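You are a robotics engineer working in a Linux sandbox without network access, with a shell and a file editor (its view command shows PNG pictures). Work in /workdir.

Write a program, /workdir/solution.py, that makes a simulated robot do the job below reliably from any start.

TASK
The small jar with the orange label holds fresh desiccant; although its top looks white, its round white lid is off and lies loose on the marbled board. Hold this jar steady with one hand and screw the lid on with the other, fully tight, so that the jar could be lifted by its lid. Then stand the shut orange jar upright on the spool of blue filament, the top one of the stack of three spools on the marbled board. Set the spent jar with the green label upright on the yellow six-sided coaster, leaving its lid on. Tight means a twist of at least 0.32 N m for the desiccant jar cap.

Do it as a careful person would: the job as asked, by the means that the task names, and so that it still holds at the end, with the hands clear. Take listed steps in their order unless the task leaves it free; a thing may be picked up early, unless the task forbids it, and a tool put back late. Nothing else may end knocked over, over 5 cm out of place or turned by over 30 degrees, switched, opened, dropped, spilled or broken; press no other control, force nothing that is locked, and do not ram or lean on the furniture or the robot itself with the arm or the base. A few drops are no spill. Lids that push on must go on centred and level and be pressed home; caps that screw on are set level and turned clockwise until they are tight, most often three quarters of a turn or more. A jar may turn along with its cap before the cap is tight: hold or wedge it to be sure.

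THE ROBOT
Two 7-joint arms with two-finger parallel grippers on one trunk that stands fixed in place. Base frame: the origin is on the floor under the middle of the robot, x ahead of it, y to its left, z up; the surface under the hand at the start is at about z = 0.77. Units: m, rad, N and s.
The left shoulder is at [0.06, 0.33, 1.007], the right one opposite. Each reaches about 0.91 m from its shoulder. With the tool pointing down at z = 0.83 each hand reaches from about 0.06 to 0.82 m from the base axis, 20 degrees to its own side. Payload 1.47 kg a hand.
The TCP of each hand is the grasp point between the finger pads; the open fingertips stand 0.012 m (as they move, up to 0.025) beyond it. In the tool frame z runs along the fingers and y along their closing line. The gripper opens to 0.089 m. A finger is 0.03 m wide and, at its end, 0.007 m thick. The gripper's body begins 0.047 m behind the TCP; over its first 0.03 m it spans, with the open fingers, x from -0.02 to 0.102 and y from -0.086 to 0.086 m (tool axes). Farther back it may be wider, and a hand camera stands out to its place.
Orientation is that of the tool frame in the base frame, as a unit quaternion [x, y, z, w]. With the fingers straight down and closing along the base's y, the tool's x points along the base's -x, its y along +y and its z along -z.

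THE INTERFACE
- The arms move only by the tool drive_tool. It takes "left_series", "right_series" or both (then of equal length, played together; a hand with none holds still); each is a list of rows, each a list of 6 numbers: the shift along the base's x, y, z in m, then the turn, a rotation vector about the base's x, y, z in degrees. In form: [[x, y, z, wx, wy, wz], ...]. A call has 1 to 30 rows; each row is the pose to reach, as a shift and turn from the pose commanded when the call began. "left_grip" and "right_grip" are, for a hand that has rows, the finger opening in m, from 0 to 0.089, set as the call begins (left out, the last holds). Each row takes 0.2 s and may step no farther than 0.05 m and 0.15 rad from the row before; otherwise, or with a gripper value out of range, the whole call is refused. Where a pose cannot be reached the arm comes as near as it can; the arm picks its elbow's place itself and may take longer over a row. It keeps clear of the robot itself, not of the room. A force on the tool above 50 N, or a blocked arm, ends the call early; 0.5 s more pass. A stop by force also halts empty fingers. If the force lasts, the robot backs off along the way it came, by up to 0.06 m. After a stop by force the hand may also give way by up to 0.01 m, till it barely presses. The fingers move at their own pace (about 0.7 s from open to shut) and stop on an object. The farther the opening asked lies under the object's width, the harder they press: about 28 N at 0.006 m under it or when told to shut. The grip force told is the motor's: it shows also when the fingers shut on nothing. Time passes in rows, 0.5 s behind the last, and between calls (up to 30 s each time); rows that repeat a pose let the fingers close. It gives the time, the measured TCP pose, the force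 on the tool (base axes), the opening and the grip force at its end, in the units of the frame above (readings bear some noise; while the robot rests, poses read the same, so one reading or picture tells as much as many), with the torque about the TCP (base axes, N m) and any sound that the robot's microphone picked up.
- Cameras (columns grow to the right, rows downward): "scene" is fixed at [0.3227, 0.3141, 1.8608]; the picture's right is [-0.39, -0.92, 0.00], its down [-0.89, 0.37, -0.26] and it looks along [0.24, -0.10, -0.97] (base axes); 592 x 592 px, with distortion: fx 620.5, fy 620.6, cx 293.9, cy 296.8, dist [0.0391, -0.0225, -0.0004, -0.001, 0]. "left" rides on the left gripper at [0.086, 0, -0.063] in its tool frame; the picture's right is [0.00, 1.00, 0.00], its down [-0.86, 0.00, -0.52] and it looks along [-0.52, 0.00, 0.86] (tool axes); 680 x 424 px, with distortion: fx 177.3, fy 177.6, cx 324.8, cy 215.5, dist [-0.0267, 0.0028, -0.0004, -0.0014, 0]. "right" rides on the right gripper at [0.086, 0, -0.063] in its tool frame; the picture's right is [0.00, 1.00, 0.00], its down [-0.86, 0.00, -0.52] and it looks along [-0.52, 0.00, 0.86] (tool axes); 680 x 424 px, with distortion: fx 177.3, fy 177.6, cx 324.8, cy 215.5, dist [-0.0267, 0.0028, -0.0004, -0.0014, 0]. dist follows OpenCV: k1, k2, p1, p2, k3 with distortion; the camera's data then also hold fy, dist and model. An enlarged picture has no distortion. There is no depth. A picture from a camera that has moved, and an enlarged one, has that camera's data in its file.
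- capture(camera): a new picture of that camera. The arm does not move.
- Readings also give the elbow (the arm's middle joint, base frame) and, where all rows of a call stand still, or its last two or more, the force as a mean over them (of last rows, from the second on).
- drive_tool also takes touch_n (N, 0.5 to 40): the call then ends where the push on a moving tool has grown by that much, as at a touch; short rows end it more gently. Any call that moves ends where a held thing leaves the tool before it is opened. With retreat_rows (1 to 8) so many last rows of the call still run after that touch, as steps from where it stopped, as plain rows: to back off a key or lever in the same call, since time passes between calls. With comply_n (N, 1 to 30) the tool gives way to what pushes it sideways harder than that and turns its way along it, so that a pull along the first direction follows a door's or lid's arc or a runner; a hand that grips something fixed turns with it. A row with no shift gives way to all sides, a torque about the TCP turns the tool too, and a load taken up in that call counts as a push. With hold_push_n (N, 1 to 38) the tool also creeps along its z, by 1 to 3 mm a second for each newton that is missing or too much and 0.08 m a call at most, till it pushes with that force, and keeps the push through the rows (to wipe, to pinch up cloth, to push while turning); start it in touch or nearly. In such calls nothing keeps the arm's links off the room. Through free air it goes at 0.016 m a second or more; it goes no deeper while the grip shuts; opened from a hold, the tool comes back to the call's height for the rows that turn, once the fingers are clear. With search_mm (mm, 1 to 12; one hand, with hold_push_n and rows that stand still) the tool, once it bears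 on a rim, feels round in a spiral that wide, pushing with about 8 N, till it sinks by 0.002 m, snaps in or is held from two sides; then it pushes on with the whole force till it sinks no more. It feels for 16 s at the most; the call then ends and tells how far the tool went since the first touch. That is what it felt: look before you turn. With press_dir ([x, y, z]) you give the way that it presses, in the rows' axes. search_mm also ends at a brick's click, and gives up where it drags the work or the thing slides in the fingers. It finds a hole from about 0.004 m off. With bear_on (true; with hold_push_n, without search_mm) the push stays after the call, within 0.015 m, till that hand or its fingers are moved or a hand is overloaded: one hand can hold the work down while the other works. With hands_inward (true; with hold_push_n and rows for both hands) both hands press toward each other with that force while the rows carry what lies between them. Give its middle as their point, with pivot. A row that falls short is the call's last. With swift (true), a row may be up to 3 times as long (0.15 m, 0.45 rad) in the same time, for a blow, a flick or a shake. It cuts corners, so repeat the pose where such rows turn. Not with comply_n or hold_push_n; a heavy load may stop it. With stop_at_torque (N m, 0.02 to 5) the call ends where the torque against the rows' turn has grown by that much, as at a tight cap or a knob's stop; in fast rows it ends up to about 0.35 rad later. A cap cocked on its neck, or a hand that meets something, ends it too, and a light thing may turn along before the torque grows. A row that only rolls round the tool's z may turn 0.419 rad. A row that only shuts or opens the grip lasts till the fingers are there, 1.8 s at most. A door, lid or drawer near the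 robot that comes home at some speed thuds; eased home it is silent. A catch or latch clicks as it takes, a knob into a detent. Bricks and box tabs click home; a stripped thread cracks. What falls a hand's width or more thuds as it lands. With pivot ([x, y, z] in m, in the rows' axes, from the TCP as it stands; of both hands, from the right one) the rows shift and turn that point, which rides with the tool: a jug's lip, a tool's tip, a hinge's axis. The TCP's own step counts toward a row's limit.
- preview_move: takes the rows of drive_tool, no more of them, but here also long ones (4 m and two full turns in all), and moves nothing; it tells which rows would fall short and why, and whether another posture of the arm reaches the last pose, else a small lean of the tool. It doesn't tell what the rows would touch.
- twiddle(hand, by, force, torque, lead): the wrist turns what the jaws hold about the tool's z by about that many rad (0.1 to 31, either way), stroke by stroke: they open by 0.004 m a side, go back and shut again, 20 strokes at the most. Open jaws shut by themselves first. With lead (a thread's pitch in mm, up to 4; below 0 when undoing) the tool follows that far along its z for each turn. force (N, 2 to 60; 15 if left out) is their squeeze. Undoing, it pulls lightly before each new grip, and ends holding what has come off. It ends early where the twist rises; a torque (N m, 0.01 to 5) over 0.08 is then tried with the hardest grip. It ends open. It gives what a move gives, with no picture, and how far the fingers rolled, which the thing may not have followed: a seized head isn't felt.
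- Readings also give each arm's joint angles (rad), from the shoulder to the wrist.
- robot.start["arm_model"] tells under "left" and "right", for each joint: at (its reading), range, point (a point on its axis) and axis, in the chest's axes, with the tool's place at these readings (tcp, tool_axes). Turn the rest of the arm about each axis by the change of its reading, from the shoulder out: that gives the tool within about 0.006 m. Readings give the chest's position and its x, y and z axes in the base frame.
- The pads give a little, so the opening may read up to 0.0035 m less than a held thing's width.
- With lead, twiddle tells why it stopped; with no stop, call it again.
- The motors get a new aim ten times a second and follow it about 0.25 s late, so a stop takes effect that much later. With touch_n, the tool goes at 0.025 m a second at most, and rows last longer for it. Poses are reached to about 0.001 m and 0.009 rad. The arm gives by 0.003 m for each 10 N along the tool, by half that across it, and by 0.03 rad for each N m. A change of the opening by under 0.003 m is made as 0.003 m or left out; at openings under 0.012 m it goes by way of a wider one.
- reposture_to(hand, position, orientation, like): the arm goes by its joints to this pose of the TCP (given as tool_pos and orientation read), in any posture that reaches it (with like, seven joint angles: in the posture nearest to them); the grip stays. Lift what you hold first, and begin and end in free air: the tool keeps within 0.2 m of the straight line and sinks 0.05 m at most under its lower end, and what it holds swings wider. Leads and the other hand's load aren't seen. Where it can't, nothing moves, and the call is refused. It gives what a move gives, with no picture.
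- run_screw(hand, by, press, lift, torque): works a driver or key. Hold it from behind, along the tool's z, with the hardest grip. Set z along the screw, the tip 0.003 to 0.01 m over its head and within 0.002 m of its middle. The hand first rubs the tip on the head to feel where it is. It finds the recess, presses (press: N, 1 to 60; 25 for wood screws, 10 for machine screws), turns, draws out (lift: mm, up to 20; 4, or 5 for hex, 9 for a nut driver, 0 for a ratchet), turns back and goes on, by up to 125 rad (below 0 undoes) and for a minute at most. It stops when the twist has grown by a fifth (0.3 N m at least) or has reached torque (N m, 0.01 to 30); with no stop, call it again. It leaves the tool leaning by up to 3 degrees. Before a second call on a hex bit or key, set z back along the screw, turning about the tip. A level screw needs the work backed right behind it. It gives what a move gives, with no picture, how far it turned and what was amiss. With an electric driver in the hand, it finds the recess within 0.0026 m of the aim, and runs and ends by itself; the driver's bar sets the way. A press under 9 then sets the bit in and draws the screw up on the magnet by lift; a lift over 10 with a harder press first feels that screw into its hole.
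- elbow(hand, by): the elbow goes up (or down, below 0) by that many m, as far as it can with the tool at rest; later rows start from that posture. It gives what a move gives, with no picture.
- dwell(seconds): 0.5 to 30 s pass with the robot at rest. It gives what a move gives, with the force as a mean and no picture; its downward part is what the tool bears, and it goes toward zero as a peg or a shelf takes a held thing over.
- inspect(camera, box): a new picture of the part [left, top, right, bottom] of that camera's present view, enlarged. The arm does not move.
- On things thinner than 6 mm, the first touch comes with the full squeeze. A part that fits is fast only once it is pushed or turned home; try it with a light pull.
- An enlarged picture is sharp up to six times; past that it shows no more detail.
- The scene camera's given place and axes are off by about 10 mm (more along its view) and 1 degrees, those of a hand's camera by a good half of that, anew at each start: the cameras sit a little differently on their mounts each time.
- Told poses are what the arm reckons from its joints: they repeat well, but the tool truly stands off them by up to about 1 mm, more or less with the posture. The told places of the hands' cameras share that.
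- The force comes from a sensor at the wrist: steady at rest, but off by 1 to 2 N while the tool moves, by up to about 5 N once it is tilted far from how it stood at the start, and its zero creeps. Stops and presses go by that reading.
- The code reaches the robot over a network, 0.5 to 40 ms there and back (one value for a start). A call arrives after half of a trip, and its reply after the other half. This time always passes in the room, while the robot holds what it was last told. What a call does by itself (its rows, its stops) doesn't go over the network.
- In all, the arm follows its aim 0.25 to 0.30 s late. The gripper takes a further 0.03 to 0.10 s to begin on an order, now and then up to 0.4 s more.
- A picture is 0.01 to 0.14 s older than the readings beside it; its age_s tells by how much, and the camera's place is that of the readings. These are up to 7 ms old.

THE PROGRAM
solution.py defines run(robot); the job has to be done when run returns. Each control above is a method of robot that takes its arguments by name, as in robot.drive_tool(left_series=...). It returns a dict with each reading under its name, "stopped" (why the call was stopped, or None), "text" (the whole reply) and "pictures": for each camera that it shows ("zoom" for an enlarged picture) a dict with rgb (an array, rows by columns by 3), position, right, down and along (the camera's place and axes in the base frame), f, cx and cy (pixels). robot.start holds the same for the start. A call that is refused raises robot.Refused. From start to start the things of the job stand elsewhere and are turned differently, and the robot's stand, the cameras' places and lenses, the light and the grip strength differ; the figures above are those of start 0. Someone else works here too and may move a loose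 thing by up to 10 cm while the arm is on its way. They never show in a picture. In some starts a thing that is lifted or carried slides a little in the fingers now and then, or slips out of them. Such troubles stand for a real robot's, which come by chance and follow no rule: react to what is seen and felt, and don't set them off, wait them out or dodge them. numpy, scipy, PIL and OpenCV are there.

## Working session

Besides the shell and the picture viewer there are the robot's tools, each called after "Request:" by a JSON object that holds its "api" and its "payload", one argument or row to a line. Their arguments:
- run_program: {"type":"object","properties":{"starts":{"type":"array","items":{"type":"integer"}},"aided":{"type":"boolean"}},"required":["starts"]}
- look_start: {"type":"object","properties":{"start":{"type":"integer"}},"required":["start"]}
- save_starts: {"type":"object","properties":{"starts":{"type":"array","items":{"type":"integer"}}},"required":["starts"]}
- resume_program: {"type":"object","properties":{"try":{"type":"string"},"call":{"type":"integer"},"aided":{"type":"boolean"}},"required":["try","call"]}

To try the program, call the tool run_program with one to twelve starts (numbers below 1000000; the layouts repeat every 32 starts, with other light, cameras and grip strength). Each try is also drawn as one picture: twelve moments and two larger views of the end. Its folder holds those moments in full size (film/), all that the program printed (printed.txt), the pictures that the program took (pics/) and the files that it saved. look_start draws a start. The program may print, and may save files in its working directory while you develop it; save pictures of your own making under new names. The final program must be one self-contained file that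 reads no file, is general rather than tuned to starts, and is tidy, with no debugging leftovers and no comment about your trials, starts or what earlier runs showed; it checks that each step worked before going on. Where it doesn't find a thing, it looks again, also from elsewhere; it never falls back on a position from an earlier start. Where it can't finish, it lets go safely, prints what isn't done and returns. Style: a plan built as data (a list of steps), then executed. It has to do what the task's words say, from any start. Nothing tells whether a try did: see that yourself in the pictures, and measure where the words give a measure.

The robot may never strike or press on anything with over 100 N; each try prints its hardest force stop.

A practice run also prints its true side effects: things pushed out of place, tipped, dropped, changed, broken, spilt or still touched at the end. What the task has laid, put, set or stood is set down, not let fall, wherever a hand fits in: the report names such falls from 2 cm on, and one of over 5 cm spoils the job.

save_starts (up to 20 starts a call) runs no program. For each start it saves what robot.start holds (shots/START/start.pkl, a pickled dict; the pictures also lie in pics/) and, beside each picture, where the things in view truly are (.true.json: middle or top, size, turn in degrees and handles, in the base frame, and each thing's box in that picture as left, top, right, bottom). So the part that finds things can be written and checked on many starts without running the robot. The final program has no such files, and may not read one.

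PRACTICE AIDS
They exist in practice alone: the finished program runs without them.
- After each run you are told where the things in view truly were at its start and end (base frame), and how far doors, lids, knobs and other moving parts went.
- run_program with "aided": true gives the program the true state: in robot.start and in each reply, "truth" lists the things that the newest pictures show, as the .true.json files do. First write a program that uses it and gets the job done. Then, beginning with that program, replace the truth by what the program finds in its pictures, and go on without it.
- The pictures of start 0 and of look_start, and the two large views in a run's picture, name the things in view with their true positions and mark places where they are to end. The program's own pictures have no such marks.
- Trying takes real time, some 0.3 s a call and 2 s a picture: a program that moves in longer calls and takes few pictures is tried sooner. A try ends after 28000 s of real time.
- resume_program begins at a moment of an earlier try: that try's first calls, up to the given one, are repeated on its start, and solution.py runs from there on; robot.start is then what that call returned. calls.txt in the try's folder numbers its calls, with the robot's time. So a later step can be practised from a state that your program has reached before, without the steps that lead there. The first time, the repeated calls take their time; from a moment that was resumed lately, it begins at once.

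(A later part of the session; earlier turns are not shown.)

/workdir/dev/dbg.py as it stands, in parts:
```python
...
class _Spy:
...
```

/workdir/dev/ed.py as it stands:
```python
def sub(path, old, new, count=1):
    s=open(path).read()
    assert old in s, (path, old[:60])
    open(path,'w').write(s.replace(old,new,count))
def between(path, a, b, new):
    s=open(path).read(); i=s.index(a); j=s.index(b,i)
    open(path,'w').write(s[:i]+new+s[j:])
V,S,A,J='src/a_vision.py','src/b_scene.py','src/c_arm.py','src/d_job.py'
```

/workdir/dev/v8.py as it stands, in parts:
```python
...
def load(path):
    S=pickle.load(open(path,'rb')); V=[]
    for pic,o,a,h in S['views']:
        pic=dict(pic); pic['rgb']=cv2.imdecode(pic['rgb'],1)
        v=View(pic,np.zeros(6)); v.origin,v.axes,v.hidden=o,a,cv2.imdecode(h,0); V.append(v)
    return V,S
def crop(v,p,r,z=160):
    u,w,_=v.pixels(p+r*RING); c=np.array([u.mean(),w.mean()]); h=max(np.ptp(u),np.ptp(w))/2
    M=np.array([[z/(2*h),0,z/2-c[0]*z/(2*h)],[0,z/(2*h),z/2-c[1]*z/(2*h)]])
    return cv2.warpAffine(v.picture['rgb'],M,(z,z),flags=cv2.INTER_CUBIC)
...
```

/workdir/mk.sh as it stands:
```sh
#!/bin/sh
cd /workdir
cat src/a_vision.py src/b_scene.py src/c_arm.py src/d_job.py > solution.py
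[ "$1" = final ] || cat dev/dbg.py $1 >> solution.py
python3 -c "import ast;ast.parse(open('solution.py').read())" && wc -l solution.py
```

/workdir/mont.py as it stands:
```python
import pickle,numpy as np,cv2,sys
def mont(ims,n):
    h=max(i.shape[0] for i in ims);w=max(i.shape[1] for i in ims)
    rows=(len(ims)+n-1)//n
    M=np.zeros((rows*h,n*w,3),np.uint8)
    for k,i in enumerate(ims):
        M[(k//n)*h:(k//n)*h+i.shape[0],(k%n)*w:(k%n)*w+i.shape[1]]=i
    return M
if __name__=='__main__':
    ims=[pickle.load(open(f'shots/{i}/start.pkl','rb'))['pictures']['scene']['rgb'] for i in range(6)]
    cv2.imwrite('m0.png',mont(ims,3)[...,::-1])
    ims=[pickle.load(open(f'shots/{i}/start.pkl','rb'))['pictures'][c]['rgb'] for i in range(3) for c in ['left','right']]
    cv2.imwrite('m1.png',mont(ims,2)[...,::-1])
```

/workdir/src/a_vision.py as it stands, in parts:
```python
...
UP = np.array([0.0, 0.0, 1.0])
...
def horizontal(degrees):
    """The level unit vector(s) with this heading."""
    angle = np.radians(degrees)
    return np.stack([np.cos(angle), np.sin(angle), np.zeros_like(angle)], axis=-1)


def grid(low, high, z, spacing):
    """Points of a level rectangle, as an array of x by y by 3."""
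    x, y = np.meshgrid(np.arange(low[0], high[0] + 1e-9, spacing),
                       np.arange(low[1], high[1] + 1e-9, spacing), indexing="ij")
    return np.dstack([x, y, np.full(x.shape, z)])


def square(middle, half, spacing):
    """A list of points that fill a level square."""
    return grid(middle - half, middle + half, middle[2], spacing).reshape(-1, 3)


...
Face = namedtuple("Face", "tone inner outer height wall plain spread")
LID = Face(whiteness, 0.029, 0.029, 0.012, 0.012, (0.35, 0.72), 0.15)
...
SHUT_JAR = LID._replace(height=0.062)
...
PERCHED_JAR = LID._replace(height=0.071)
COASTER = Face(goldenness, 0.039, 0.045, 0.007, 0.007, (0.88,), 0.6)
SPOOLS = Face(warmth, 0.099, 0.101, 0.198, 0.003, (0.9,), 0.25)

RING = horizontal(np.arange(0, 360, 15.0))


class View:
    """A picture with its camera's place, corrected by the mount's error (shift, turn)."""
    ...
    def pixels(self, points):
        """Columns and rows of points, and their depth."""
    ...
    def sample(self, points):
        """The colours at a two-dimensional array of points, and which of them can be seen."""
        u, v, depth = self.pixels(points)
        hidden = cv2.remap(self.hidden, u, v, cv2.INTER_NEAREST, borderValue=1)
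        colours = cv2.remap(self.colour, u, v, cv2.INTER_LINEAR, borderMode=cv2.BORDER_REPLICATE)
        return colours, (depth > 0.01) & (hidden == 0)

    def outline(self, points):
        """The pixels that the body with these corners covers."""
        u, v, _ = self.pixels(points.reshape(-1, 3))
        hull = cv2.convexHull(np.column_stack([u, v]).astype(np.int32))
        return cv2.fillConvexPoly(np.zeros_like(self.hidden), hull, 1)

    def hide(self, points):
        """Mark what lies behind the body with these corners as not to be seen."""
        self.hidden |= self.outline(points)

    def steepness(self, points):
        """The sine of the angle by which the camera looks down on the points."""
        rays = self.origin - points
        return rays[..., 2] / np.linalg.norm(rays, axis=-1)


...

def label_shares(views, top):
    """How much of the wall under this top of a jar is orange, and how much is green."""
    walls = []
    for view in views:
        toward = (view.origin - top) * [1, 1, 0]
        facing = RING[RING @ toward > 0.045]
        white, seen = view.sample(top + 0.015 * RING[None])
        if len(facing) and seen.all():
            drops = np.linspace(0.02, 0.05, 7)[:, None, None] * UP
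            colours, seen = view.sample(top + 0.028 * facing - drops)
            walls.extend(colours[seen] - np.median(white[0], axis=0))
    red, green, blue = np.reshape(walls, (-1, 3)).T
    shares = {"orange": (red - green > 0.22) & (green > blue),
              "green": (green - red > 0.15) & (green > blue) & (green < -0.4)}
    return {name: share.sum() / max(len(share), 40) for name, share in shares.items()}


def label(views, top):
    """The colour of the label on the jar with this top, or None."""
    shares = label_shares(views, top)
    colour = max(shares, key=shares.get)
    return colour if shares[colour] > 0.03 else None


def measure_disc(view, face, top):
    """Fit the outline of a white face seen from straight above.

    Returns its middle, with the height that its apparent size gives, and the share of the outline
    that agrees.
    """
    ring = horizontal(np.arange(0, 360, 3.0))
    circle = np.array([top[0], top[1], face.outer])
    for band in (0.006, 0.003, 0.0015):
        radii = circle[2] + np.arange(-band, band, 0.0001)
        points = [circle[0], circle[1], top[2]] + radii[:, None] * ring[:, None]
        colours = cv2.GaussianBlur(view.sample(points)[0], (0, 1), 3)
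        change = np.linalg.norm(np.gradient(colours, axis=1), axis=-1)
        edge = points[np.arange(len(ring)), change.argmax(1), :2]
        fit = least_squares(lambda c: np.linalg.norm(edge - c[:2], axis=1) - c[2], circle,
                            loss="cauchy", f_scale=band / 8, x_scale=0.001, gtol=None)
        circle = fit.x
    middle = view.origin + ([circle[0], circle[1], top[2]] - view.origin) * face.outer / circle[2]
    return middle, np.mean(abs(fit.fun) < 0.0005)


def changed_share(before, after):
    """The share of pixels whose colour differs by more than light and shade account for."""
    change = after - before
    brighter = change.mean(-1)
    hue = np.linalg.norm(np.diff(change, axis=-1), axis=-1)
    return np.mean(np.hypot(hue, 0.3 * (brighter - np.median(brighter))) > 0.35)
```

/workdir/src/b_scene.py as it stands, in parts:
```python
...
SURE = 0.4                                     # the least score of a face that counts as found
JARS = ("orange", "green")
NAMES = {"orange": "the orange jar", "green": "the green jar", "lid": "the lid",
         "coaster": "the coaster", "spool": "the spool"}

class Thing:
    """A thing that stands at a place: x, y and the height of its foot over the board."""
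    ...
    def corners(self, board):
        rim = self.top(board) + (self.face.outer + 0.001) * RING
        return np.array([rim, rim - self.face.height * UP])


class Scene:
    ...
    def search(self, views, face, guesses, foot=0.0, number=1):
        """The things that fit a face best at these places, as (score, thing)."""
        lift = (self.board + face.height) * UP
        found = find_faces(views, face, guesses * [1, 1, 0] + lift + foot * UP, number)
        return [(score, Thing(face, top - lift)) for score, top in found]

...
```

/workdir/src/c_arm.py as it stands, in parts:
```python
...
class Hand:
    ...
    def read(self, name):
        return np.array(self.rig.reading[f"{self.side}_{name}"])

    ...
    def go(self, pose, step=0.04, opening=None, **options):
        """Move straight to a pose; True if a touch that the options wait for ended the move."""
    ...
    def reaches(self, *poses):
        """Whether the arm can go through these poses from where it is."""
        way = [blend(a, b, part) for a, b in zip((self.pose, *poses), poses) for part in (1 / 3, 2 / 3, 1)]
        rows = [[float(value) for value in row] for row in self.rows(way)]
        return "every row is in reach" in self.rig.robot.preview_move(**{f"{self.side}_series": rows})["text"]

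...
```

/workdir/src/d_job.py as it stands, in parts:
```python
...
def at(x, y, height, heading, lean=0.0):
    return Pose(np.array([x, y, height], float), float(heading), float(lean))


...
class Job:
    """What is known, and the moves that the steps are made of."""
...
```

```bash
cd /workdir && cat > dev/held.py <<'E'
import re,sys,ast,json,glob,pickle,numpy as np
from PIL import Image
exec(open('src/a_vision.py').read()); exec(open('src/b_scene.py').read())
def pic(run,n):
    f=f'runs/{run}/pics/{n:03d}_left'; d=json.load(open(f+'.json'))
    d={k:(np.array(v) if isinstance(v,list) else v) for k,v in d.items()}; d['rgb']=np.array(Image.open(f+'.png').convert('RGB')); return d
def cases(run):
    L=open(f'runs/{run}/log.txt').read().split('\n'); tcp=None; name=None
    F=sorted(int(f.split('/')[-1][:3]) for f in glob.glob(f'runs/{run}/pics/*_left.png'))[1:]; k=-1
    for i,l in enumerate(L):
        m=re.match(r'  #\d+ t[\d.]+ l (\[.*?\]) w ([\d.]+)',l)
        if m: tcp=np.array(ast.literal_eval(m[1])); w=float(m[2])
        if l.startswith('> take '): name=l.split()[2]; depth=float(l.split()[3]); first=True
        m=re.match(r'  #\d+ cap (\[.*\])?',l)
        if m: k+=1
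        if m and name and (first or L[i+1].startswith('  changed')):
            T=[t for t in ast.literal_eval(m[1] or '[]') if t[0]==('cap' if name=='lid' else 'jar')]
            t=min(T,key=lambda t:np.linalg.norm(np.array(t[1])-1000*tcp)) if T else ('',[0,0,0],0,0); d=np.array(t[1])-1000*tcp
            v=View(pic(run,F[k]),np.zeros(6))
            if first:
                first=False; ref=d; a=v.axes; R=np.column_stack([-0.857*a[:,1]-0.515*a[:,2],a[:,0],-0.515*a[:,1]+0.857*a[:,2]])
                bodies=[[(0,y,z) for y in(-.09,.09) for z in(-.04,-.06)]]+[[(x,s*(w/2+o),z) for x in(-.016,.016) for o,z in((0,.022),(.008,.022),(0,-.047),(.045,-.047))] for s in(-1,1)]
                for b in bodies: v.hide(tcp+np.array(b)@R.T)
                px=cv2.erode(v.outline(Thing(LID if name=='lid' else SHUT_JAR,tcp-depth*UP).corners(0)),np.ones((7,7)))>v.hidden
                v0=v; continue
            yield dict(run=run,name=name,n=F[k],px=px,a=v0.picture['rgb'],b=v.picture['rgb'],dz=d[2]-ref[2],h=abs(np.hypot(*d[:2])-np.hypot(*ref[:2])),tilt=t[3],old=float(L[i+1].split()[1]))
if __name__=='__main__':
    C=[]
    for r in sorted(glob.glob('runs/016_*')):
        for c in cases(r[5:]):
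            s=np.s_[130:380,200:450]
            for k in('px','a','b'): c[k]=c[k][s].copy()
            C.append(c)
    pickle.dump(C,open('/tmp/held.pkl','wb')); print(len(C))
E
python3 dev/held.py && cat > /tmp/t2.py <<'E'
import pickle,numpy as np,cv2
C=pickle.load(open('/tmp/held.pkl','rb'))
def col(r): return np.log(cv2.GaussianBlur(r.astype(np.float32),(0,0),0.7)+10)
def m1(a,b):
    a,b=(np.clip(np.ptp(c,axis=-1),0.15,0.55) for c in(a,b))
    return np.mean(abs(a-b)>0.25)
def m2(a,b):
    def f(c):
        h=np.diff(c,axis=-1); return h/np.maximum(np.linalg.norm(h,axis=-1,keepdims=True),0.4)
    return np.mean(np.linalg.norm(f(a)-f(b),axis=-1)>0.6)
R=[]
for c in C:
    a,b=col(c['a'])[c['px']],col(c['b'])[c['px']]
    R.append((m2(a,b),m1(a,b),c['old'],c['run'][4:],c['name'],c['n'],round(c['dz']),round(c['h']),c['tilt']))
for r in sorted(R,reverse=True)[:30]: print('%.3f %.3f %.3f'%r[:3],*r[3:])
E
python3 /tmp/t2.py
```

```text
164
0.600 0.607 0.493 start35 orange 122 -23 0 1
0.596 0.618 0.653 start19 orange 126 -41 1 0
0.457 0.472 0.626 start3 orange 152 -40 0 0
0.359 0.334 0.553 start32 orange 137 -26 9 0
0.343 0.266 0.311 start31 green 158 -18 0 0
0.327 0.389 0.558 start34 orange 151 -41 3 0
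0.206 0.216 0.365 start35 orange 187 -3 2 7
0.149 0.111 0.135 start32 orange 31 -4 0 0
0.138 0.127 0.173 start16 orange 143 0 2 4
0.121 0.083 0.000 start16 lid 62 0 0 0
0.121 0.129 0.322 start35 orange 154 -2 4 3
0.110 0.089 0.120 start32 orange 34 -5 0 0
0.098 0.116 0.188 start16 orange 148 -1 2 4
0.096 0.116 0.178 start16 orange 145 0 2 4
0.072 0.069 0.000 start16 lid 56 -1 0 0
0.070 0.052 0.000 start32 lid 61 0 0 0
0.067 0.078 0.158 start31 orange 139 -1 1 0
0.066 0.077 0.158 start31 orange 142 0 1 1
0.065 0.035 0.032 start26 green 172 0 0 0
0.064 0.015 0.040 start33 green 146 1 0 0
0.064 0.056 0.000 start3 lid 42 0 0 0
0.061 0.028 0.041 start33 green 152 0 0 0
0.061 0.075 0.184 start31 orange 145 -2 0 0
0.061 0.048 0.000 start35 lid 42 -1 1 0
0.061 0.074 0.314 start3 orange 124 -2 0 4
0.056 0.018 0.054 start3 green 204 1 0 1
0.052 0.053 0.115 start26 orange 149 -1 1 0
0.051 0.035 0.000 start3 lid 33 0 0 0
0.051 0.040 0.029 start29 green 153 0 1 0
0.050 0.046 0.023 start16 green 171 0 0 0
```

```bash
cd /workdir && sed -i 's/yield dict(run=run,/yield dict(v0=v0,v=v,tcp0=tcp0,tcp=tcp,R0=R,depth=depth,run=run,/; s/first=False; ref=d;/first=False; tcp0=tcp; ref=d;/' dev/held.py && cat > /tmp/t3.py <<'E'
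import sys,time; sys.argv=['x']; __name__='m'
exec(open('dev/held.py').read())
def hue(c):
    h=np.diff(c,axis=-1); return h/np.maximum(np.linalg.norm(h,axis=-1,keepdims=True),0.4)
R=[]
for r in sorted(glob.glob('runs/016_*')):
  for c in cases(r[5:]):
    if c['old']<0.09 and c['name']!='lid': continue
    v0,v=c['v0'],c['v']; face=LID if c['name']=='lid' else SHUT_JAR
    foot=c['tcp0']-c['depth']*UP
    ring=horizontal(np.arange(0,360,10.))
    ring=ring[ring@(v0.origin-foot)>0.04]
    pts=(foot+0.028*ring[:,None]+np.arange(0.001,face.height,0.002)[:,None]*UP).reshape(-1,3)
    top=foot+face.height*UP
    if v0.steepness(top)>0.2: pts=np.vstack([pts,(top+np.array([.009,.018,.026])[:,None,None]*RING).reshape(-1,3)])
    col,seen=v0.sample(pts[None]); pts=pts[seen[0]]; ref=hue(col[seen])
    v.origin,v.axes=v0.origin,v0.axes
    y=c['R0'][:,1]; fw=np.cross(y,UP)
    H=np.array(list(itertools.product(np.arange(-.012,.0121,.002),np.arange(-.044,.005,.002),np.arange(-30,31,3.))))
    t=time.time()
    M=Rotation.from_rotvec(np.radians(H[:,2:])*y).as_matrix()
    P=c['tcp0']+np.einsum('hij,pj->hpi',M,pts-c['tcp0'])+(H[:,:1]*fw+H[:,1:2]*UP)[:,None]
    e=np.minimum(np.linalg.norm(hue(v.sample(P)[0])-ref,axis=-1),1)
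    e=(e**2).mean(1); e0=e[np.abs(H).sum(1).argmin()]
    b=(e+0.01*np.linalg.norm(H/[.01,.01,10],axis=1)).argmin()
    R.append((abs(c['dz'])+c['tilt'],c['run'][4:],c['name'],'true',round(c['dz']),round(c['h']),c['tilt'],'est',round(H[b,1]*1000),round(H[b,0]*1000),H[b,2],'e %.3f %.3f'%(e[b],e0),'%.1fs'%(time.time()-t)))
R.sort(reverse=True)
for r in R[:22]: print(*r[1:])
print('rest: max est', max(abs(r[8]) for r in R[22:]),max(abs(r[9]) for r in R[22:]),max(abs(r[10]) for r in R[22:]))
E
python3 /tmp/t3.py
```

```text
start19 orange true -41 1 0 est -42 2 0.0 e 0.020 0.378 0.3s
start34 orange true -41 3 0 est -36 4 -3.0 e 0.050 0.265 0.4s
start3 orange true -40 0 0 est -42 -2 -3.0 e 0.019 0.295 0.3s
start32 orange true -26 9 0 est -14 -6 -12.0 e 0.108 0.344 0.3s
start35 orange true -23 0 1 est -30 4 3.0 e 0.048 0.370 0.5s
start31 green true -18 0 0 est -26 4 3.0 e 0.048 0.345 0.5s
start35 orange true -3 2 7 est -4 4 -9.0 e 0.045 0.141 0.3s
start3 orange true -2 0 4 est -2 2 -3.0 e 0.023 0.047 0.3s
start35 orange true -2 4 3 est -4 0 0.0 e 0.071 0.113 0.4s
start32 orange true -5 0 0 est -12 4 3.0 e 0.081 0.167 0.4s
start16 orange true -1 2 4 est 2 -4 0.0 e 0.078 0.117 0.4s
start16 orange true 0 2 4 est 2 0 0.0 e 0.101 0.144 0.5s
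start16 orange true 0 2 4 est 2 -4 0.0 e 0.078 0.115 0.4s
start32 orange true -4 0 0 est -4 0 -3.0 e 0.118 0.186 0.4s
start19 orange true 0 2 3 est 0 -2 3.0 e 0.033 0.041 0.4s
start19 orange true 0 1 3 est 0 -2 3.0 e 0.028 0.037 0.3s
start35 lid true -1 0 1 est -2 6 -3.0 e 0.036 0.057 0.1s
start19 lid true -1 0 1 est 0 0 0.0 e 0.006 0.006 0.1s
start29 lid true -1 0 1 est 0 0 0.0 e 0.013 0.013 0.2s
start28 lid true -1 0 1 est -4 2 0.0 e 0.015 0.024 0.1s
start31 orange true -2 0 0 est -2 0 3.0 e 0.048 0.078 0.3s
start35 lid true 0 0 1 est -12 8 -6.0 e 0.016 0.067 0.2s
rest: max est 8 10 24.0
```

```bash
cd /workdir && cat dev/v8.py | head -30; ls runs/016_start35/*.pkl; cat > /tmp/t4.py <<'E'
import sys; sys.path.insert(0,'.')
exec(open('src/a_vision.py').read())
import pickle
from mont import mont
from PIL import Image
d=pickle.load(open('runs/016_start35/survey4.pkl','rb'))
ims=[]
for p,o,a,h in d['views']:
    p['rgb']=cv2.imdecode(p['rgb'],1); v=View(p,np.zeros(6)); v.origin,v.axes=o,a
    u,w,_=v.pixels(np.array([[.641,.343,.814]])); u,w=int(u[0]),int(w[0])
    ims.append(np.array(Image.fromarray(p['rgb']).crop((u-60,w-60,u+60,w+60)).resize((300,300),Image.BICUBIC)))
Image.fromarray(mont(ims,5)).save('m0.png')
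E
python3 /tmp/t4.py
```

```text
import pickle,time,sys,glob
sys.path.insert(0,'.')
for f in 'a_vision b_scene'.split(): exec(open(f'src/{f}.py').read())
from mont import mont
from PIL import Image
np.set_printoptions(precision=3,suppress=True,linewidth=200)
def load(path):
    S=pickle.load(open(path,'rb')); V=[]
    for pic,o,a,h in S['views']:
        pic=dict(pic); pic['rgb']=cv2.imdecode(pic['rgb'],1)
        v=View(pic,np.zeros(6)); v.origin,v.axes,v.hidden=o,a,cv2.imdecode(h,0); V.append(v)
    return V,S
def crop(v,p,r,z=160):
    u,w,_=v.pixels(p+r*RING); c=np.array([u.mean(),w.mean()]); h=max(np.ptp(u),np.ptp(w))/2
    M=np.array([[z/(2*h),0,z/2-c[0]*z/(2*h)],[0,z/(2*h),z/2-c[1]*z/(2*h)]])
    return cv2.warpAffine(v.picture['rgb'],M,(z,z),flags=cv2.INTER_CUBIC)
if __name__=='__main__':
    ims=[]
    for f,p in (('012_start12/survey1',(0.391,0.536)),('012_start12/survey2',(0.391,0.536)),('012_start9/survey1',(0.597,0.303)),('012_start9/survey6',(0.597,0.303))):
        V,S=load(f'runs/{f}.pkl')
        ims+=[crop(v,np.array([*p,S['board']+0.007]),0.075,220) for v in V[1:5]]
        ims.append(crop(V[0],np.array([0.815 if '12' in f[4:] else 0.865,0.382,S['board']+0.198]),0.15,220))
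    Image.fromarray(mont(ims,5)).save('m0.png')
runs/016_start35/survey1.pkl
runs/016_start35/survey10.pkl
runs/016_start35/survey11.pkl
runs/016_start35/survey12.pkl
runs/016_start35/survey13.pkl
runs/016_start35/survey14.pkl
runs/016_start35/survey15.pkl
runs/016_start35/survey16.pkl
runs/016_start35/survey17.pkl
runs/016_start35/survey18.pkl
runs/016_start35/survey19.pkl
runs/016_start35/survey2.pkl
runs/016_start35/survey3.pkl
runs/016_start35/survey4.pkl
runs/016_start35/survey5.pkl
runs/016_start35/survey6.pkl
runs/016_start35/survey7.pkl
runs/016_start35/survey8.pkl
runs/016_start35/survey9.pkl
```

View /workdir/m0.png

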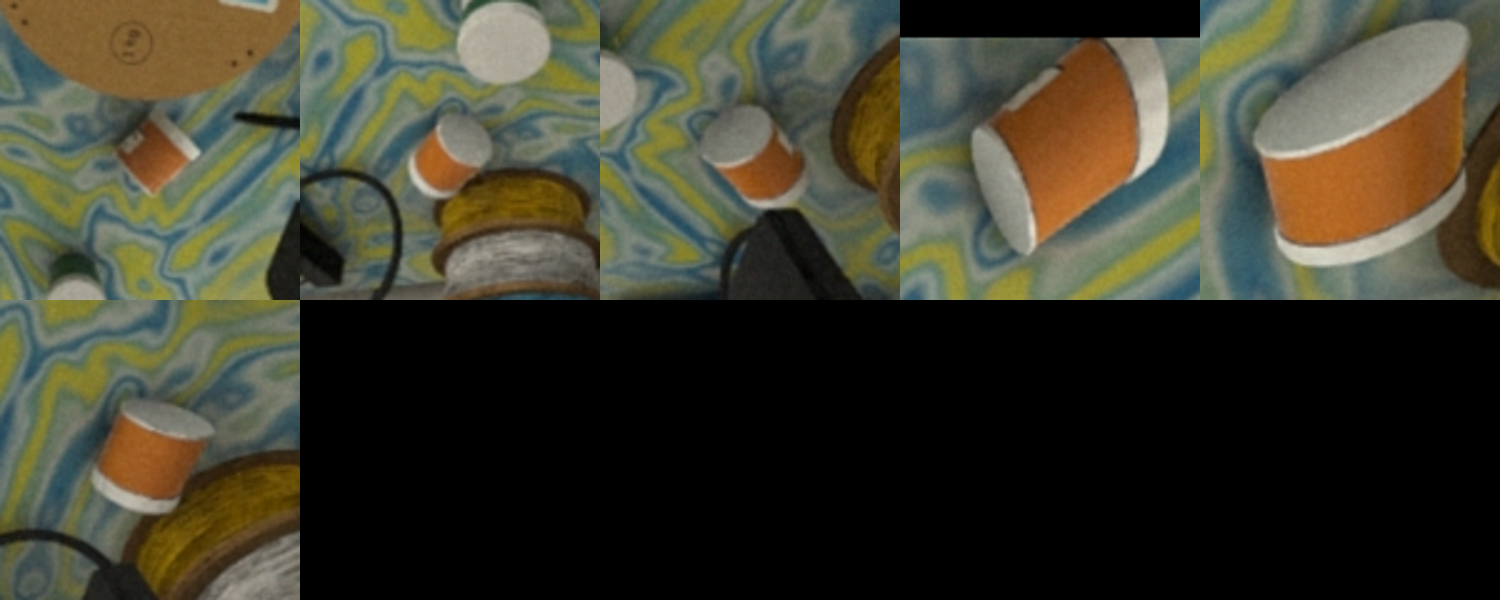

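```bash
cd /workdir && cat dev/kin.py; cat dev/x1.py | head -40; grep -n 'preview' runs/01[56]*/log.txt | cut -c1-260 | head -5; tail -n +165 runs/016_start35/calls.txt | sed -n 20,32p | cut -c1-120
```

```text
import numpy as np, pickle
from scipy.spatial.transform import Rotation as Rot
from scipy.optimize import least_squares
import sys; sys.path.insert(0,'/workdir/dev')
from base import tool_rot
S=pickle.load(open('/workdir/shots/0/start.pkl','rb'))
CH=np.array([0,0,1.007])
def fk(h,q):
    m=S['arm_model'][h]
    R=np.eye(3); t=np.zeros(3); pts=[]
    for a,p,q0,qi in zip(m['axis'],m['point'],m['at'],q):
        a=np.array(a);p=np.array(p)
        pts.append(R@p+t+CH)
        Ri=Rot.from_rotvec(a/np.linalg.norm(a)*(qi-q0)).as_matrix()
        t=R@(p-Ri@p)+t; R=R@Ri
    return R@np.array(m['tcp'])+t+CH, R@np.array(m['tool_axes']).T, np.array(pts)
def ik(h,p,R,q0,w=1e-3):
    m=S['arm_model'][h]; lo,hi=np.array(m['range']).T
    def f(q):
        a,b,_=fk(h,q)
        return np.r_[a-p,0.2*(Rot.from_matrix(b)*R.inv()).as_rotvec(),w*(q-q0)]
    r=least_squares(f,np.clip(q0,lo+1e-3,hi-1e-3),bounds=(lo,hi))
    return r.x,np.linalg.norm(r.fun[:6])
if __name__=='__main__':
    np.set_printoptions(precision=3,suppress=True,linewidth=200)
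    rng=np.random.default_rng(0)
    for W,psi in (([0.39,0.2,0.813],70),([0.39,0.2,0.813],90),([0.39,0.3,0.813],80)):
        print(W,psi)
        sol=[]
        for k in range(60):
            q0=np.array([rng.uniform(-1,2),rng.uniform(-1,1),rng.uniform(-1,1),rng.uniform(1,2.6),rng.uniform(-3,3),rng.uniform(-1,2),rng.uniform(-3,3)])
            q,e=ik('right',np.array(W),tool_rot(psi,78,180),q0)
            if e<1e-3:
                pts=fk('right',q)[2]
                sol.append((pts[5][2],q,pts[3],pts[5]))
        for s in sorted(sol,key=lambda s:-s[0])[::4]: print('  q',s[1],'elbow',s[2],'wrist',s[3])


def run(robot):
    spy=_Spy(robot); job=Job(spy); L=job.left
    if robot.start['t']<1:
        job.survey()
        sp=job.scene['spool'].place
        L.go(at(0.55,0.42,0.30,-15,30))
        for lean in (30,35,40,45):
            out=[]
            for back in (0.045,0.03,0.015,0):
                h=np.degrees(np.arctan2(sp[1]-0.33,sp[0]-0.06))-15
                P=[Pose(sp-back*horizontal(h)+(SPOOLS.height+z)*UP,h,lean) for z in (0.075,0.035,0.105)]
                out.append(L.reaches(*P))
            print(lean,out)
        print(job.rig.floor,{n:t.place.round(4).tolist() for n,t in job.scene.things.items()})
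        return
    job.rig.reading=spy.dwell(seconds=0.5); job.rig.floor=0.786
    sp=np.array([0.815,0.382,0]); h=-11.0
    def jar():
        t=spy.capture(camera='left')['truth']; t=t.get('things') if isinstance(t,dict) else t
        return [(x['centre'],x.get('tilt')) for x in t if x['name']=='desiccant jar' and x['centre'][2]>0.9][0]
    for d,tilt in [(0.03,0),(0.02,0),(0.01,0),(0.0,0),(0.003,0),(0.028,12),(0.028,-12),(0.02,12),(0.02,-12),(0.0,12),(0.0,-12)]:
        down=Pose(sp-d*horizontal(h)+(0.198+0.035)*UP,h,30.0+tilt)
        L.go(shifted(down,0.018*UP)); L.feel(shifted(down,-0.012*UP)); z=L.place[2]-0.198; a=jar()
        L.grip(0.075); job.rig.reading=spy.dwell(seconds=1.0); c,t=jar()
        print(d,tilt,'touch z %.4f'%z,a,'->',c,t,'d %.4f'%apart(c,sp),flush=True)
        L.go(Pose(np.array([c[0],c[1],0.233]),h,30.0),0.01); L.grip(SHUT); L.go(shifted(L.pose,0.018*UP),0.01)
184 285.5 s drive_tool
185 285.5 s capture
186 288.7 s drive_tool
187 288.7 s capture
188 290.9 s drive_tool
189 290.9 s capture
190 294.6 s drive_tool
191 294.7 s capture
192 297.0 s drive_tool
193 297.1 s capture
194 303.1 s drive_tool
195 303.1 s capture
196 305.2 s drive_tool
```

```bash
cd /workdir && grep -n ' 241\.\| 240\.' runs/016_start35/calls.txt; cat > dev/x2.py <<'E'


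def run(robot):
    spy=_Spy(robot); job=Job(spy); L=job.left
    job.rig.reading=spy.dwell(seconds=0.5); job.rig.floor=0.786
    L.go(at(0.5,0.38,0.2,-90)); print(L.read('joint angles'))
    for xy in ((0.40,0.32),(0.50,0.32),(0.55,0.52),(0.64,0.34),(0.72,0.32)):
        print(xy,'headings',list(range(30,-331,-30)))
        for lean in (-70,-60,-30,0,20,35):
            print('%4d'%lean,' '.join('#' if L.reaches(at(*xy,0.13,h,0),at(*xy,0.10,h,lean),at(*xy,0.03,h,lean)) else '.' for h in range(30,-331,-30)),flush=True)
E
./mk.sh dev/x2.py
```

```text
159:159 240.4 s drive_tool
160:160 241.8 s drive_tool
1177 solution.py
```

Request:
{"api": "resume_program", "payload": {
  "try": "016_start35",
  "call": 160,
  "aided": true
}}

```text
start 35: the program ran to its end; ended at 252 s after 392 calls; force stops 0; side effects: gel tipped; picture: runs/017_start35/film.png
truly, at the start (base frame, m): desiccant jar middle [0.415, 0.329, 0.815], turned 84.0 degrees; filament spool middle [0.815, 0.382, 0.951], turned -10.0 degrees; desiccant jar middle [0.5, 0.42, 0.815], turned -90.0 degrees; hexagon coaster middle [0.442, 0.546, 0.789], turned 97.0 degrees; first filament printer head middle [0.646, 0.07, 0.945], slid to 0.0 (shut 0.0, open 0.235); memory stick middle [0.523, 0.03, 0.812], turned 90.0 degrees; first filament printer home button middle [0.494, -0.105, 0.821], slid to -0.0 (shut 0.0, open 0.003); desiccant jar cap middle [0.39, 0.2, 0.792], turned -90.0 degrees; first filament printer heat button middle [0.494, -0.131, 0.821], slid to -0.0 (shut 0.0, open 0.003); desiccant jar cap middle [0.5, 0.42, 0.842], turned -90.0 degrees; first filament printer feed button middle [0.494, -0.156, 0.821], slid to -0.0 (shut 0.0, open 0.003); first filament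 printer feed tube middle [0.697, -0.025, 0.977]; first filament printer first levelling wheel middle [0.62, 0.035, 0.853], turned to 0.0 degrees (shut -90.0, open 90.0); first filament printer print button middle [0.494, -0.182, 0.821], slid to -0.0 (shut 0.0, open 0.003); first filament printer gantry middle [0.707, 0.029, 0.962], slid to -0.0004 (shut -0.012, open 0.2); first filament printer extruder lever middle [0.731, 0.065, 1.011], turned to 0.0 degrees (shut 0.0, open 40.0)
truly, at the end (base frame, m): desiccant jar middle [0.641, 0.343, 0.814], turned 49.0 degrees; filament spool middle [0.815, 0.382, 0.951], turned -10.0 degrees; desiccant jar middle [0.5, 0.42, 0.815], turned -90.0 degrees; hexagon coaster middle [0.442, 0.546, 0.789], turned 97.0 degrees; desiccant jar cap middle [0.5, 0.42, 0.842], turned -90.0 degrees; desiccant jar cap middle [0.659, 0.324, 0.815], turned 45.0 degrees; first filament printer home button middle [0.494, -0.105, 0.821], slid to -0.0 (shut 0.0, open 0.003); first filament printer wiring loom middle [0.678, 0.222, 0.857]; first filament printer heat button middle [0.494, -0.131, 0.821], slid to -0.0 (shut 0.0, open 0.003); first filament printer feed button middle [0.494, -0.156, 0.821], slid to -0.0 (shut 0.0, open 0.003); memory stick middle [0.523, 0.03, 0.812], turned 90.0 degrees; first filament printer print button middle [0.494, -0.182, 0.821], slid to -0.0 (shut 0.0, open 0.003); first filament printer stop button middle [0.494, -0.207, 0.821], slid to -0.0 (shut 0.0, open 0.003); first filament printer file button middle [0.52, -0.21, 0.836], slid to -0.0 (shut 0.0, open 0.003); filament spool middle [0.815, 0.377, 0.885], turned -50.0 degrees; first filament printer first levelling wheel middle [0.62, 0.035, 0.853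], turned to 0.0 degrees (shut -90.0, open 90.0)
truly, parts that move: first filament printer head slides from 0 (shut) to 235 (open) mm: 0 at the start, 0 to 0 on the way, 0 at the end; first filament printer home button slides from 0 (shut) to 3 (open) mm: -0 at the start, -0 to -0 on the way, -0 at the end; first filament printer heat button slides from 0 (shut) to 3 (open) mm: -0 at the start, -0 to -0 on the way, -0 at the end; first filament printer feed button slides from 0 (shut) to 3 (open) mm: -0 at the start, -0 to -0 on the way, -0 at the end; first filament printer first levelling wheel turns from -90 (shut) to 90 (open) degrees: 0 at the start, 0 to 0 on the way, 0 at the end; first filament printer print button slides from 0 (shut) to 3 (open) mm: -0 at the start, -0 to -0 on the way, -0 at the end; first filament printer gantry slides from -12 (shut) to 200 (open) mm: -0.4 at the start, -0.4 to -0.4 on the way, -0.4 at the end; first filament printer extruder lever turns from 0 (shut) to 40 (open) degrees: 0 at the start, 0 to 0 on the way, 0 at the end
[ 0.002 -0.101 -0.11   2.098 -0.012  1.143  1.466]
(0.4, 0.32) headings [30, 0, -30, -60, -90, -120, -150, -180, -210, -240, -270, -300, -330]
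 -70 # # # # # # # . # # # # #
 -60 # # # # # # # # # # # # #
 -30 # # # # # # # # # # # # #
   0 # # # # # # # # # # # . #
  20 . # # # # # # # # # # . .
  35 . # # # # # # # # # # . .
(0.5, 0.32) headings [30, 0, -30, -60, -90, -120, -150, -180, -210, -240, -270, -300, -330]
 -70 # # # # # # # # # # # . #
 -60 # # # # # # # # # # # . #
 -30 # # # # # # # # # # # . #
   0 # # # # # # # # # # # . #
  20 # # # # # # # # # # # . #
  35 # # # # # # # # # # # . #
(0.55, 0.52) headings [30, 0, -30, -60, -90, -120, -150, -180, -210, -240, -270, -300, -330]
 -70 . . # # # # # # # # # . .
 -60 . . # # # # # # # # # . .
 -30 # # # # # # # # # # # . #
   0 # # # # # # # # # # # # #
  20 # # # # # # # # # # # # #
  35 # # # # # # # # # # # . #
(0.64, 0.34) headings [30, 0, -30, -60, -90, -120, -150, -180, -210, -240, -270, -300, -330]
 -70 . . . . # # # # # # # . .
 -60 . . . # # # # # # # # . .
 -30 . # # # # # # # # # # . .
   0 # # # # # # # # # # # . #
  20 # # # # # # # # # # # . #
  35 # # # # # # # . # # # . #
(0.72, 0.32) headings [30, 0, -30, -60, -90, -120, -150, -180, -210, -240, -270, -300, -330]
 -70 . . . . # # # # # # # . .
 -60 . . . . # # # # # # # . .
 -30 . . . . # # # # # # # . .
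   0 . # # # # # # # # # # . .
  20 . # # # # # . . . # # . .
  35 . # # # # . . . . . # . .
```

```bash
cd /workdir && cat > /tmp/t5.py <<'E'
import sys; __name__='m'
exec(open('dev/v8.py').read())
for r in sorted(glob.glob('runs/01[56]_*'))[::2]:
    V,S=load(r+'/survey1.pkl'); T=S['truth']
    import re,ast
    th=ast.literal_eval(re.search(r'things (\{.*\}) mount',open(r+'/log.txt').read())[1])
    out=[]
    for n in('green','orange'):
        top=np.array(th[n][0])+(S['board']+th[n][1])*UP; W=[];Lb=[];M=[]
        for v in V[1:]:
            c,s=v.sample(top+0.015*RING[None]); W+=list(c[s]); M.append(np.median(v.colour[...,1]))
            f=RING[RING@((v.origin-top)*[1,1,0])>0.045]
            if len(f): c,s=v.sample(top+0.028*f-np.linspace(0.02,0.05,7)[:,None,None]*UP); Lb+=list(c[s])
        W=np.median(W,0); Lb=np.array(Lb); d=np.diff(Lb,axis=-1); k=(-d[:,0]>0.3) if n=='orange' else (d[:,0]>0.2)
        if n=='green': out+=['W',-np.diff(W),'%.1f med %.1f'%(W[1],np.mean(M))]
        out+=[n[0],-np.median(d[k],0),'%.1f'%np.median(Lb[k,1])]
    top=np.array(th['spool'][0])+(S['board']+.198)*UP; c,s=V[0].sample(top+0.09*RING[None]); out+=['sp',-np.diff(np.median(c[s],0))]
    print(r[9:],*[np.round(x,2) if isinstance(x,np.ndarray) else x for x in out])
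E
python3 /tmp/t5.py
```

```text
start16 W [0.07 0.05] 5.0 med 4.7 g [-0.32  0.27] 4.1 o [0.42 0.39] 4.5 sp [0.33 0.52]
start18 W [0.   0.06] 5.2 med 4.8 g [-0.31  0.19] 4.4 o [0.38 0.51] 4.1 sp [0.27 0.53]
start20 W [0.04 0.06] 5.3 med 5.0 g [-0.29  0.24] 4.4 o [0.38 0.52] 4.3 sp [0.3  0.55]
start22 W [0.08 0.09] 5.0 med 4.7 g [-0.32  0.31] 4.2 o [0.43 0.45] 4.1 sp [0.34 0.6 ]
start24 W [-0.04  0.07] 5.2 med 5.0 g [-0.36  0.23] 4.5 o [0.33 0.56] 4.2 sp [0.22 0.55]
start27 W [0.06 0.08] 5.2 med 4.8 g [-0.3   0.26] 4.3 o [0.39 0.53] 4.2 sp [0.32 0.58]
start16 W [0.07 0.05] 5.0 med 4.7 g [-0.3   0.26] 4.1 o [0.41 0.39] 4.5 sp [0.33 0.51]
start19 W [0.03 0.09] 5.2 med 4.8 g [-0.31  0.28] 4.3 o [0.38 0.49] 4.1 sp [0.29 0.55]
start28 W [0.11 0.1 ] 5.1 med 4.7 g [-0.3   0.34] 4.2 o [0.41 0.49] 4.1 sp [0.37 0.56]
start3 W [0.06 0.1 ] 5.2 med 4.8 g [-0.29  0.29] 4.3 o [0.42 0.55] 4.1 sp [0.31 0.58]
start32 W [0.01 0.01] 5.1 med 4.8 g [-0.3   0.16] 4.2 o [0.36 0.43] 4.2 sp [0.27 0.47]
start34 W [0.07 0.1 ] 5.3 med 5.0 g [-0.32  0.29] 4.5 o [0.44 0.54] 4.2 sp [0.33 0.57]
```

```bash
cd /workdir && cat > /tmp/e2.py <<'E'
exec(open('dev/ed.py').read())
sub(V,'''COASTER = Face(''','''FALLEN_JAR = LID._replace(outer=0.042, height=0.058)
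COASTER = Face(''')
sub(V,'''def label_shares(views, top):''','''def is_label(name, colour):
    """Whether colours, taken relative to the jar's white, are those of the label with this name."""
    red, green, blue = np.moveaxis(colour, -1, 0)
    if name == "orange":
        return (red - green > 0.22) & (green > blue)
    return (green - red > 0.15) & (green > blue) & (green < -0.4)


def label_shares(views, top):''')
between(V,'''    red, green, blue = np.reshape(walls''','''def label(views''','''    return {name: is_label(name, np.reshape(walls, (-1, 3))).sum() / max(len(walls), 40) for name in JARS}


''')
sub(V,'''RING = horizontal(np.arange(0, 360, 15.0))
''','''JARS = ("orange", "green")
RING = horizontal(np.arange(0, 360, 15.0))
''')
sub(S,'''JARS = ("orange", "green")
''','')
sub(V,'''def measure_disc(''','''def lying_scores(views, name, middles, heading):
    """For each guess of a lying jar's middle: how well label and white parts show where they belong."""
    axis = horizontal(heading)
    spokes = RING[::2, :1] * horizontal(heading + 90) + RING[::2, 1:2] * UP
    ends = [(end * (0.031 * axis + radius * spokes), end * axis + 0 * spokes) for end in (-1, 1) for radius in (0.024,)]
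    walls = [(along * axis + 0.028 * spokes, spokes) for along in (-0.029, -0.025, -0.021, -0.015, 0.0, 0.013, 0.026)]
    points, normals = (np.vstack(part) for part in zip(*ends, *walls))
    white = np.arange(len(points)) < 5 * len(spokes)
    good, count = np.zeros((2, len(middles), len(points)))
    for view in views:
        colours, seen = view.sample(middles[:, None] + points)
        toward = view.origin - middles
        seen &= toward @ normals.T > 0.35 * np.linalg.norm(toward, axis=1, keepdims=True)
        weights = (seen & white)[..., None]
        usual = (colours * weights).sum(1, keepdims=True) / np.maximum(weights.sum(1, keepdims=True), 1)
        neutral = np.exp(-((np.diff(colours, axis=-1) + 0.05) ** 2).sum(-1) / 0.2 ** 2)
        good += seen * np.where(white, neutral, is_label(name, colours - usual))
        count += seen
    return np.prod([good[:, part].sum(1) / np.maximum(count[:, part].sum(1), 30) for part in (white, ~white)], axis=0)


def find_lying(views, name, guesses):
    """The best fit of a lying jar among guesses of its middle, as (score, middle, heading of its foot)."""
    def best(middles, headings):
        scores = np.array([lying_scores(views, name, middles, heading) for heading in headings])
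        turn, place = np.unravel_index(scores.argmax(), scores.shape)
        return scores.max(), middles[place], headings[turn]

    _, middle, _ = best(guesses, np.arange(0, 360, 45.0))
    _, middle, heading = best(square(middle, 0.021, 0.003), np.arange(0, 360, 10.0))
    return best(square(middle, 0.004, 0.001), heading + np.arange(-10, 11, 2.0))


def measure_disc(''')
between(V,'def changed_share','    return np.mean(np.hypot','''def changed_share(before, after):
    """The share of pixels that have changed between white and coloured, or from one colour to another."""
    hues = np.diff([before, after], axis=-1)
    hues /= np.maximum(np.linalg.norm(hues, axis=-1, keepdims=True), 0.4)
''')
s=open(V).read(); s=s[:s.index('    return np.mean(np.hypot')]+'    return np.mean(np.linalg.norm(hues[1] - hues[0], axis=-1) > 0.6)\n'; open(V,'w').write(s)
E
python3 /tmp/e2.py; cat > dev/v11.py <<'E'
import sys; __name__='m'
exec(open('dev/v8.py').read())
def test(f):
    V,S=load(f'runs/{f}.pkl'); V=V[1:]
    G=grid((0.33,0.1),(0.8,0.74),S['board']+0.028,0.01).reshape(-1,3)
    for n in JARS:
        t=time.time(); sc,m,h=find_lying(V,n,G)
        flip=max(lying_scores(V,n,square(m,0.012,0.002),h+180+d).max() for d in(-6,0,6))
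        print(f,len(V),n,'%.2f'%sc,m,h,'flip %.2f'%flip,'%.1fs'%(time.time()-t))
for f in sys.argv[1:]: test(f)
E
python3 dev/v11.py 016_start35/survey{4,5,12,18,1} 015_start19/survey3 016_start28/survey1 016_start26/survey2
```

```text
016_start35/survey4 5 orange 0.81 [0.644 0.34  0.815] 136.0 flip 0.71 2.1s
016_start35/survey4 5 green 0.11 [0.511 0.434 0.815] 50.0 flip 0.03 2.2s
016_start35/survey5 8 orange 0.77 [0.644 0.34  0.815] 136.0 flip 0.69 3.4s
016_start35/survey5 8 green 0.14 [0.512 0.433 0.815] 54.0 flip 0.03 3.2s
016_start35/survey12 5 orange 0.81 [0.645 0.341 0.815] 138.0 flip 0.70 1.7s
016_start35/survey12 5 green 0.10 [0.46  0.522 0.815] 272.0 flip 0.01 1.8s
016_start35/survey18 5 orange 0.81 [0.645 0.34  0.815] 138.0 flip 0.69 1.7s
016_start35/survey18 5 green 0.08 [0.427 0.549 0.815] 222.0 flip 0.02 1.7s
016_start35/survey1 5 orange 0.41 [0.731 0.317 0.815] 72.0 flip 0.00 1.7s
016_start35/survey1 5 green 0.12 [0.512 0.435 0.815] 50.0 flip 0.02 1.7s
015_start19/survey3 5 orange 0.38 [0.765 0.312 0.815] 44.0 flip 0.01 1.7s
015_start19/survey3 5 green 0.12 [0.533 0.423 0.815] 168.0 flip 0.04 1.7s
016_start28/survey1 5 orange 0.50 [0.676 0.449 0.813] -2.0 flip 0.05 1.7s
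016_start28/survey1 5 green 0.11 [0.495 0.469 0.813] 180.0 flip 0.07 1.7s
016_start26/survey2 5 orange 0.32 [0.744 0.316 0.815] 72.0 flip 0.00 1.7s
016_start26/survey2 5 green 0.09 [0.607 0.33  0.815] 78.0 flip 0.03 1.7s
```

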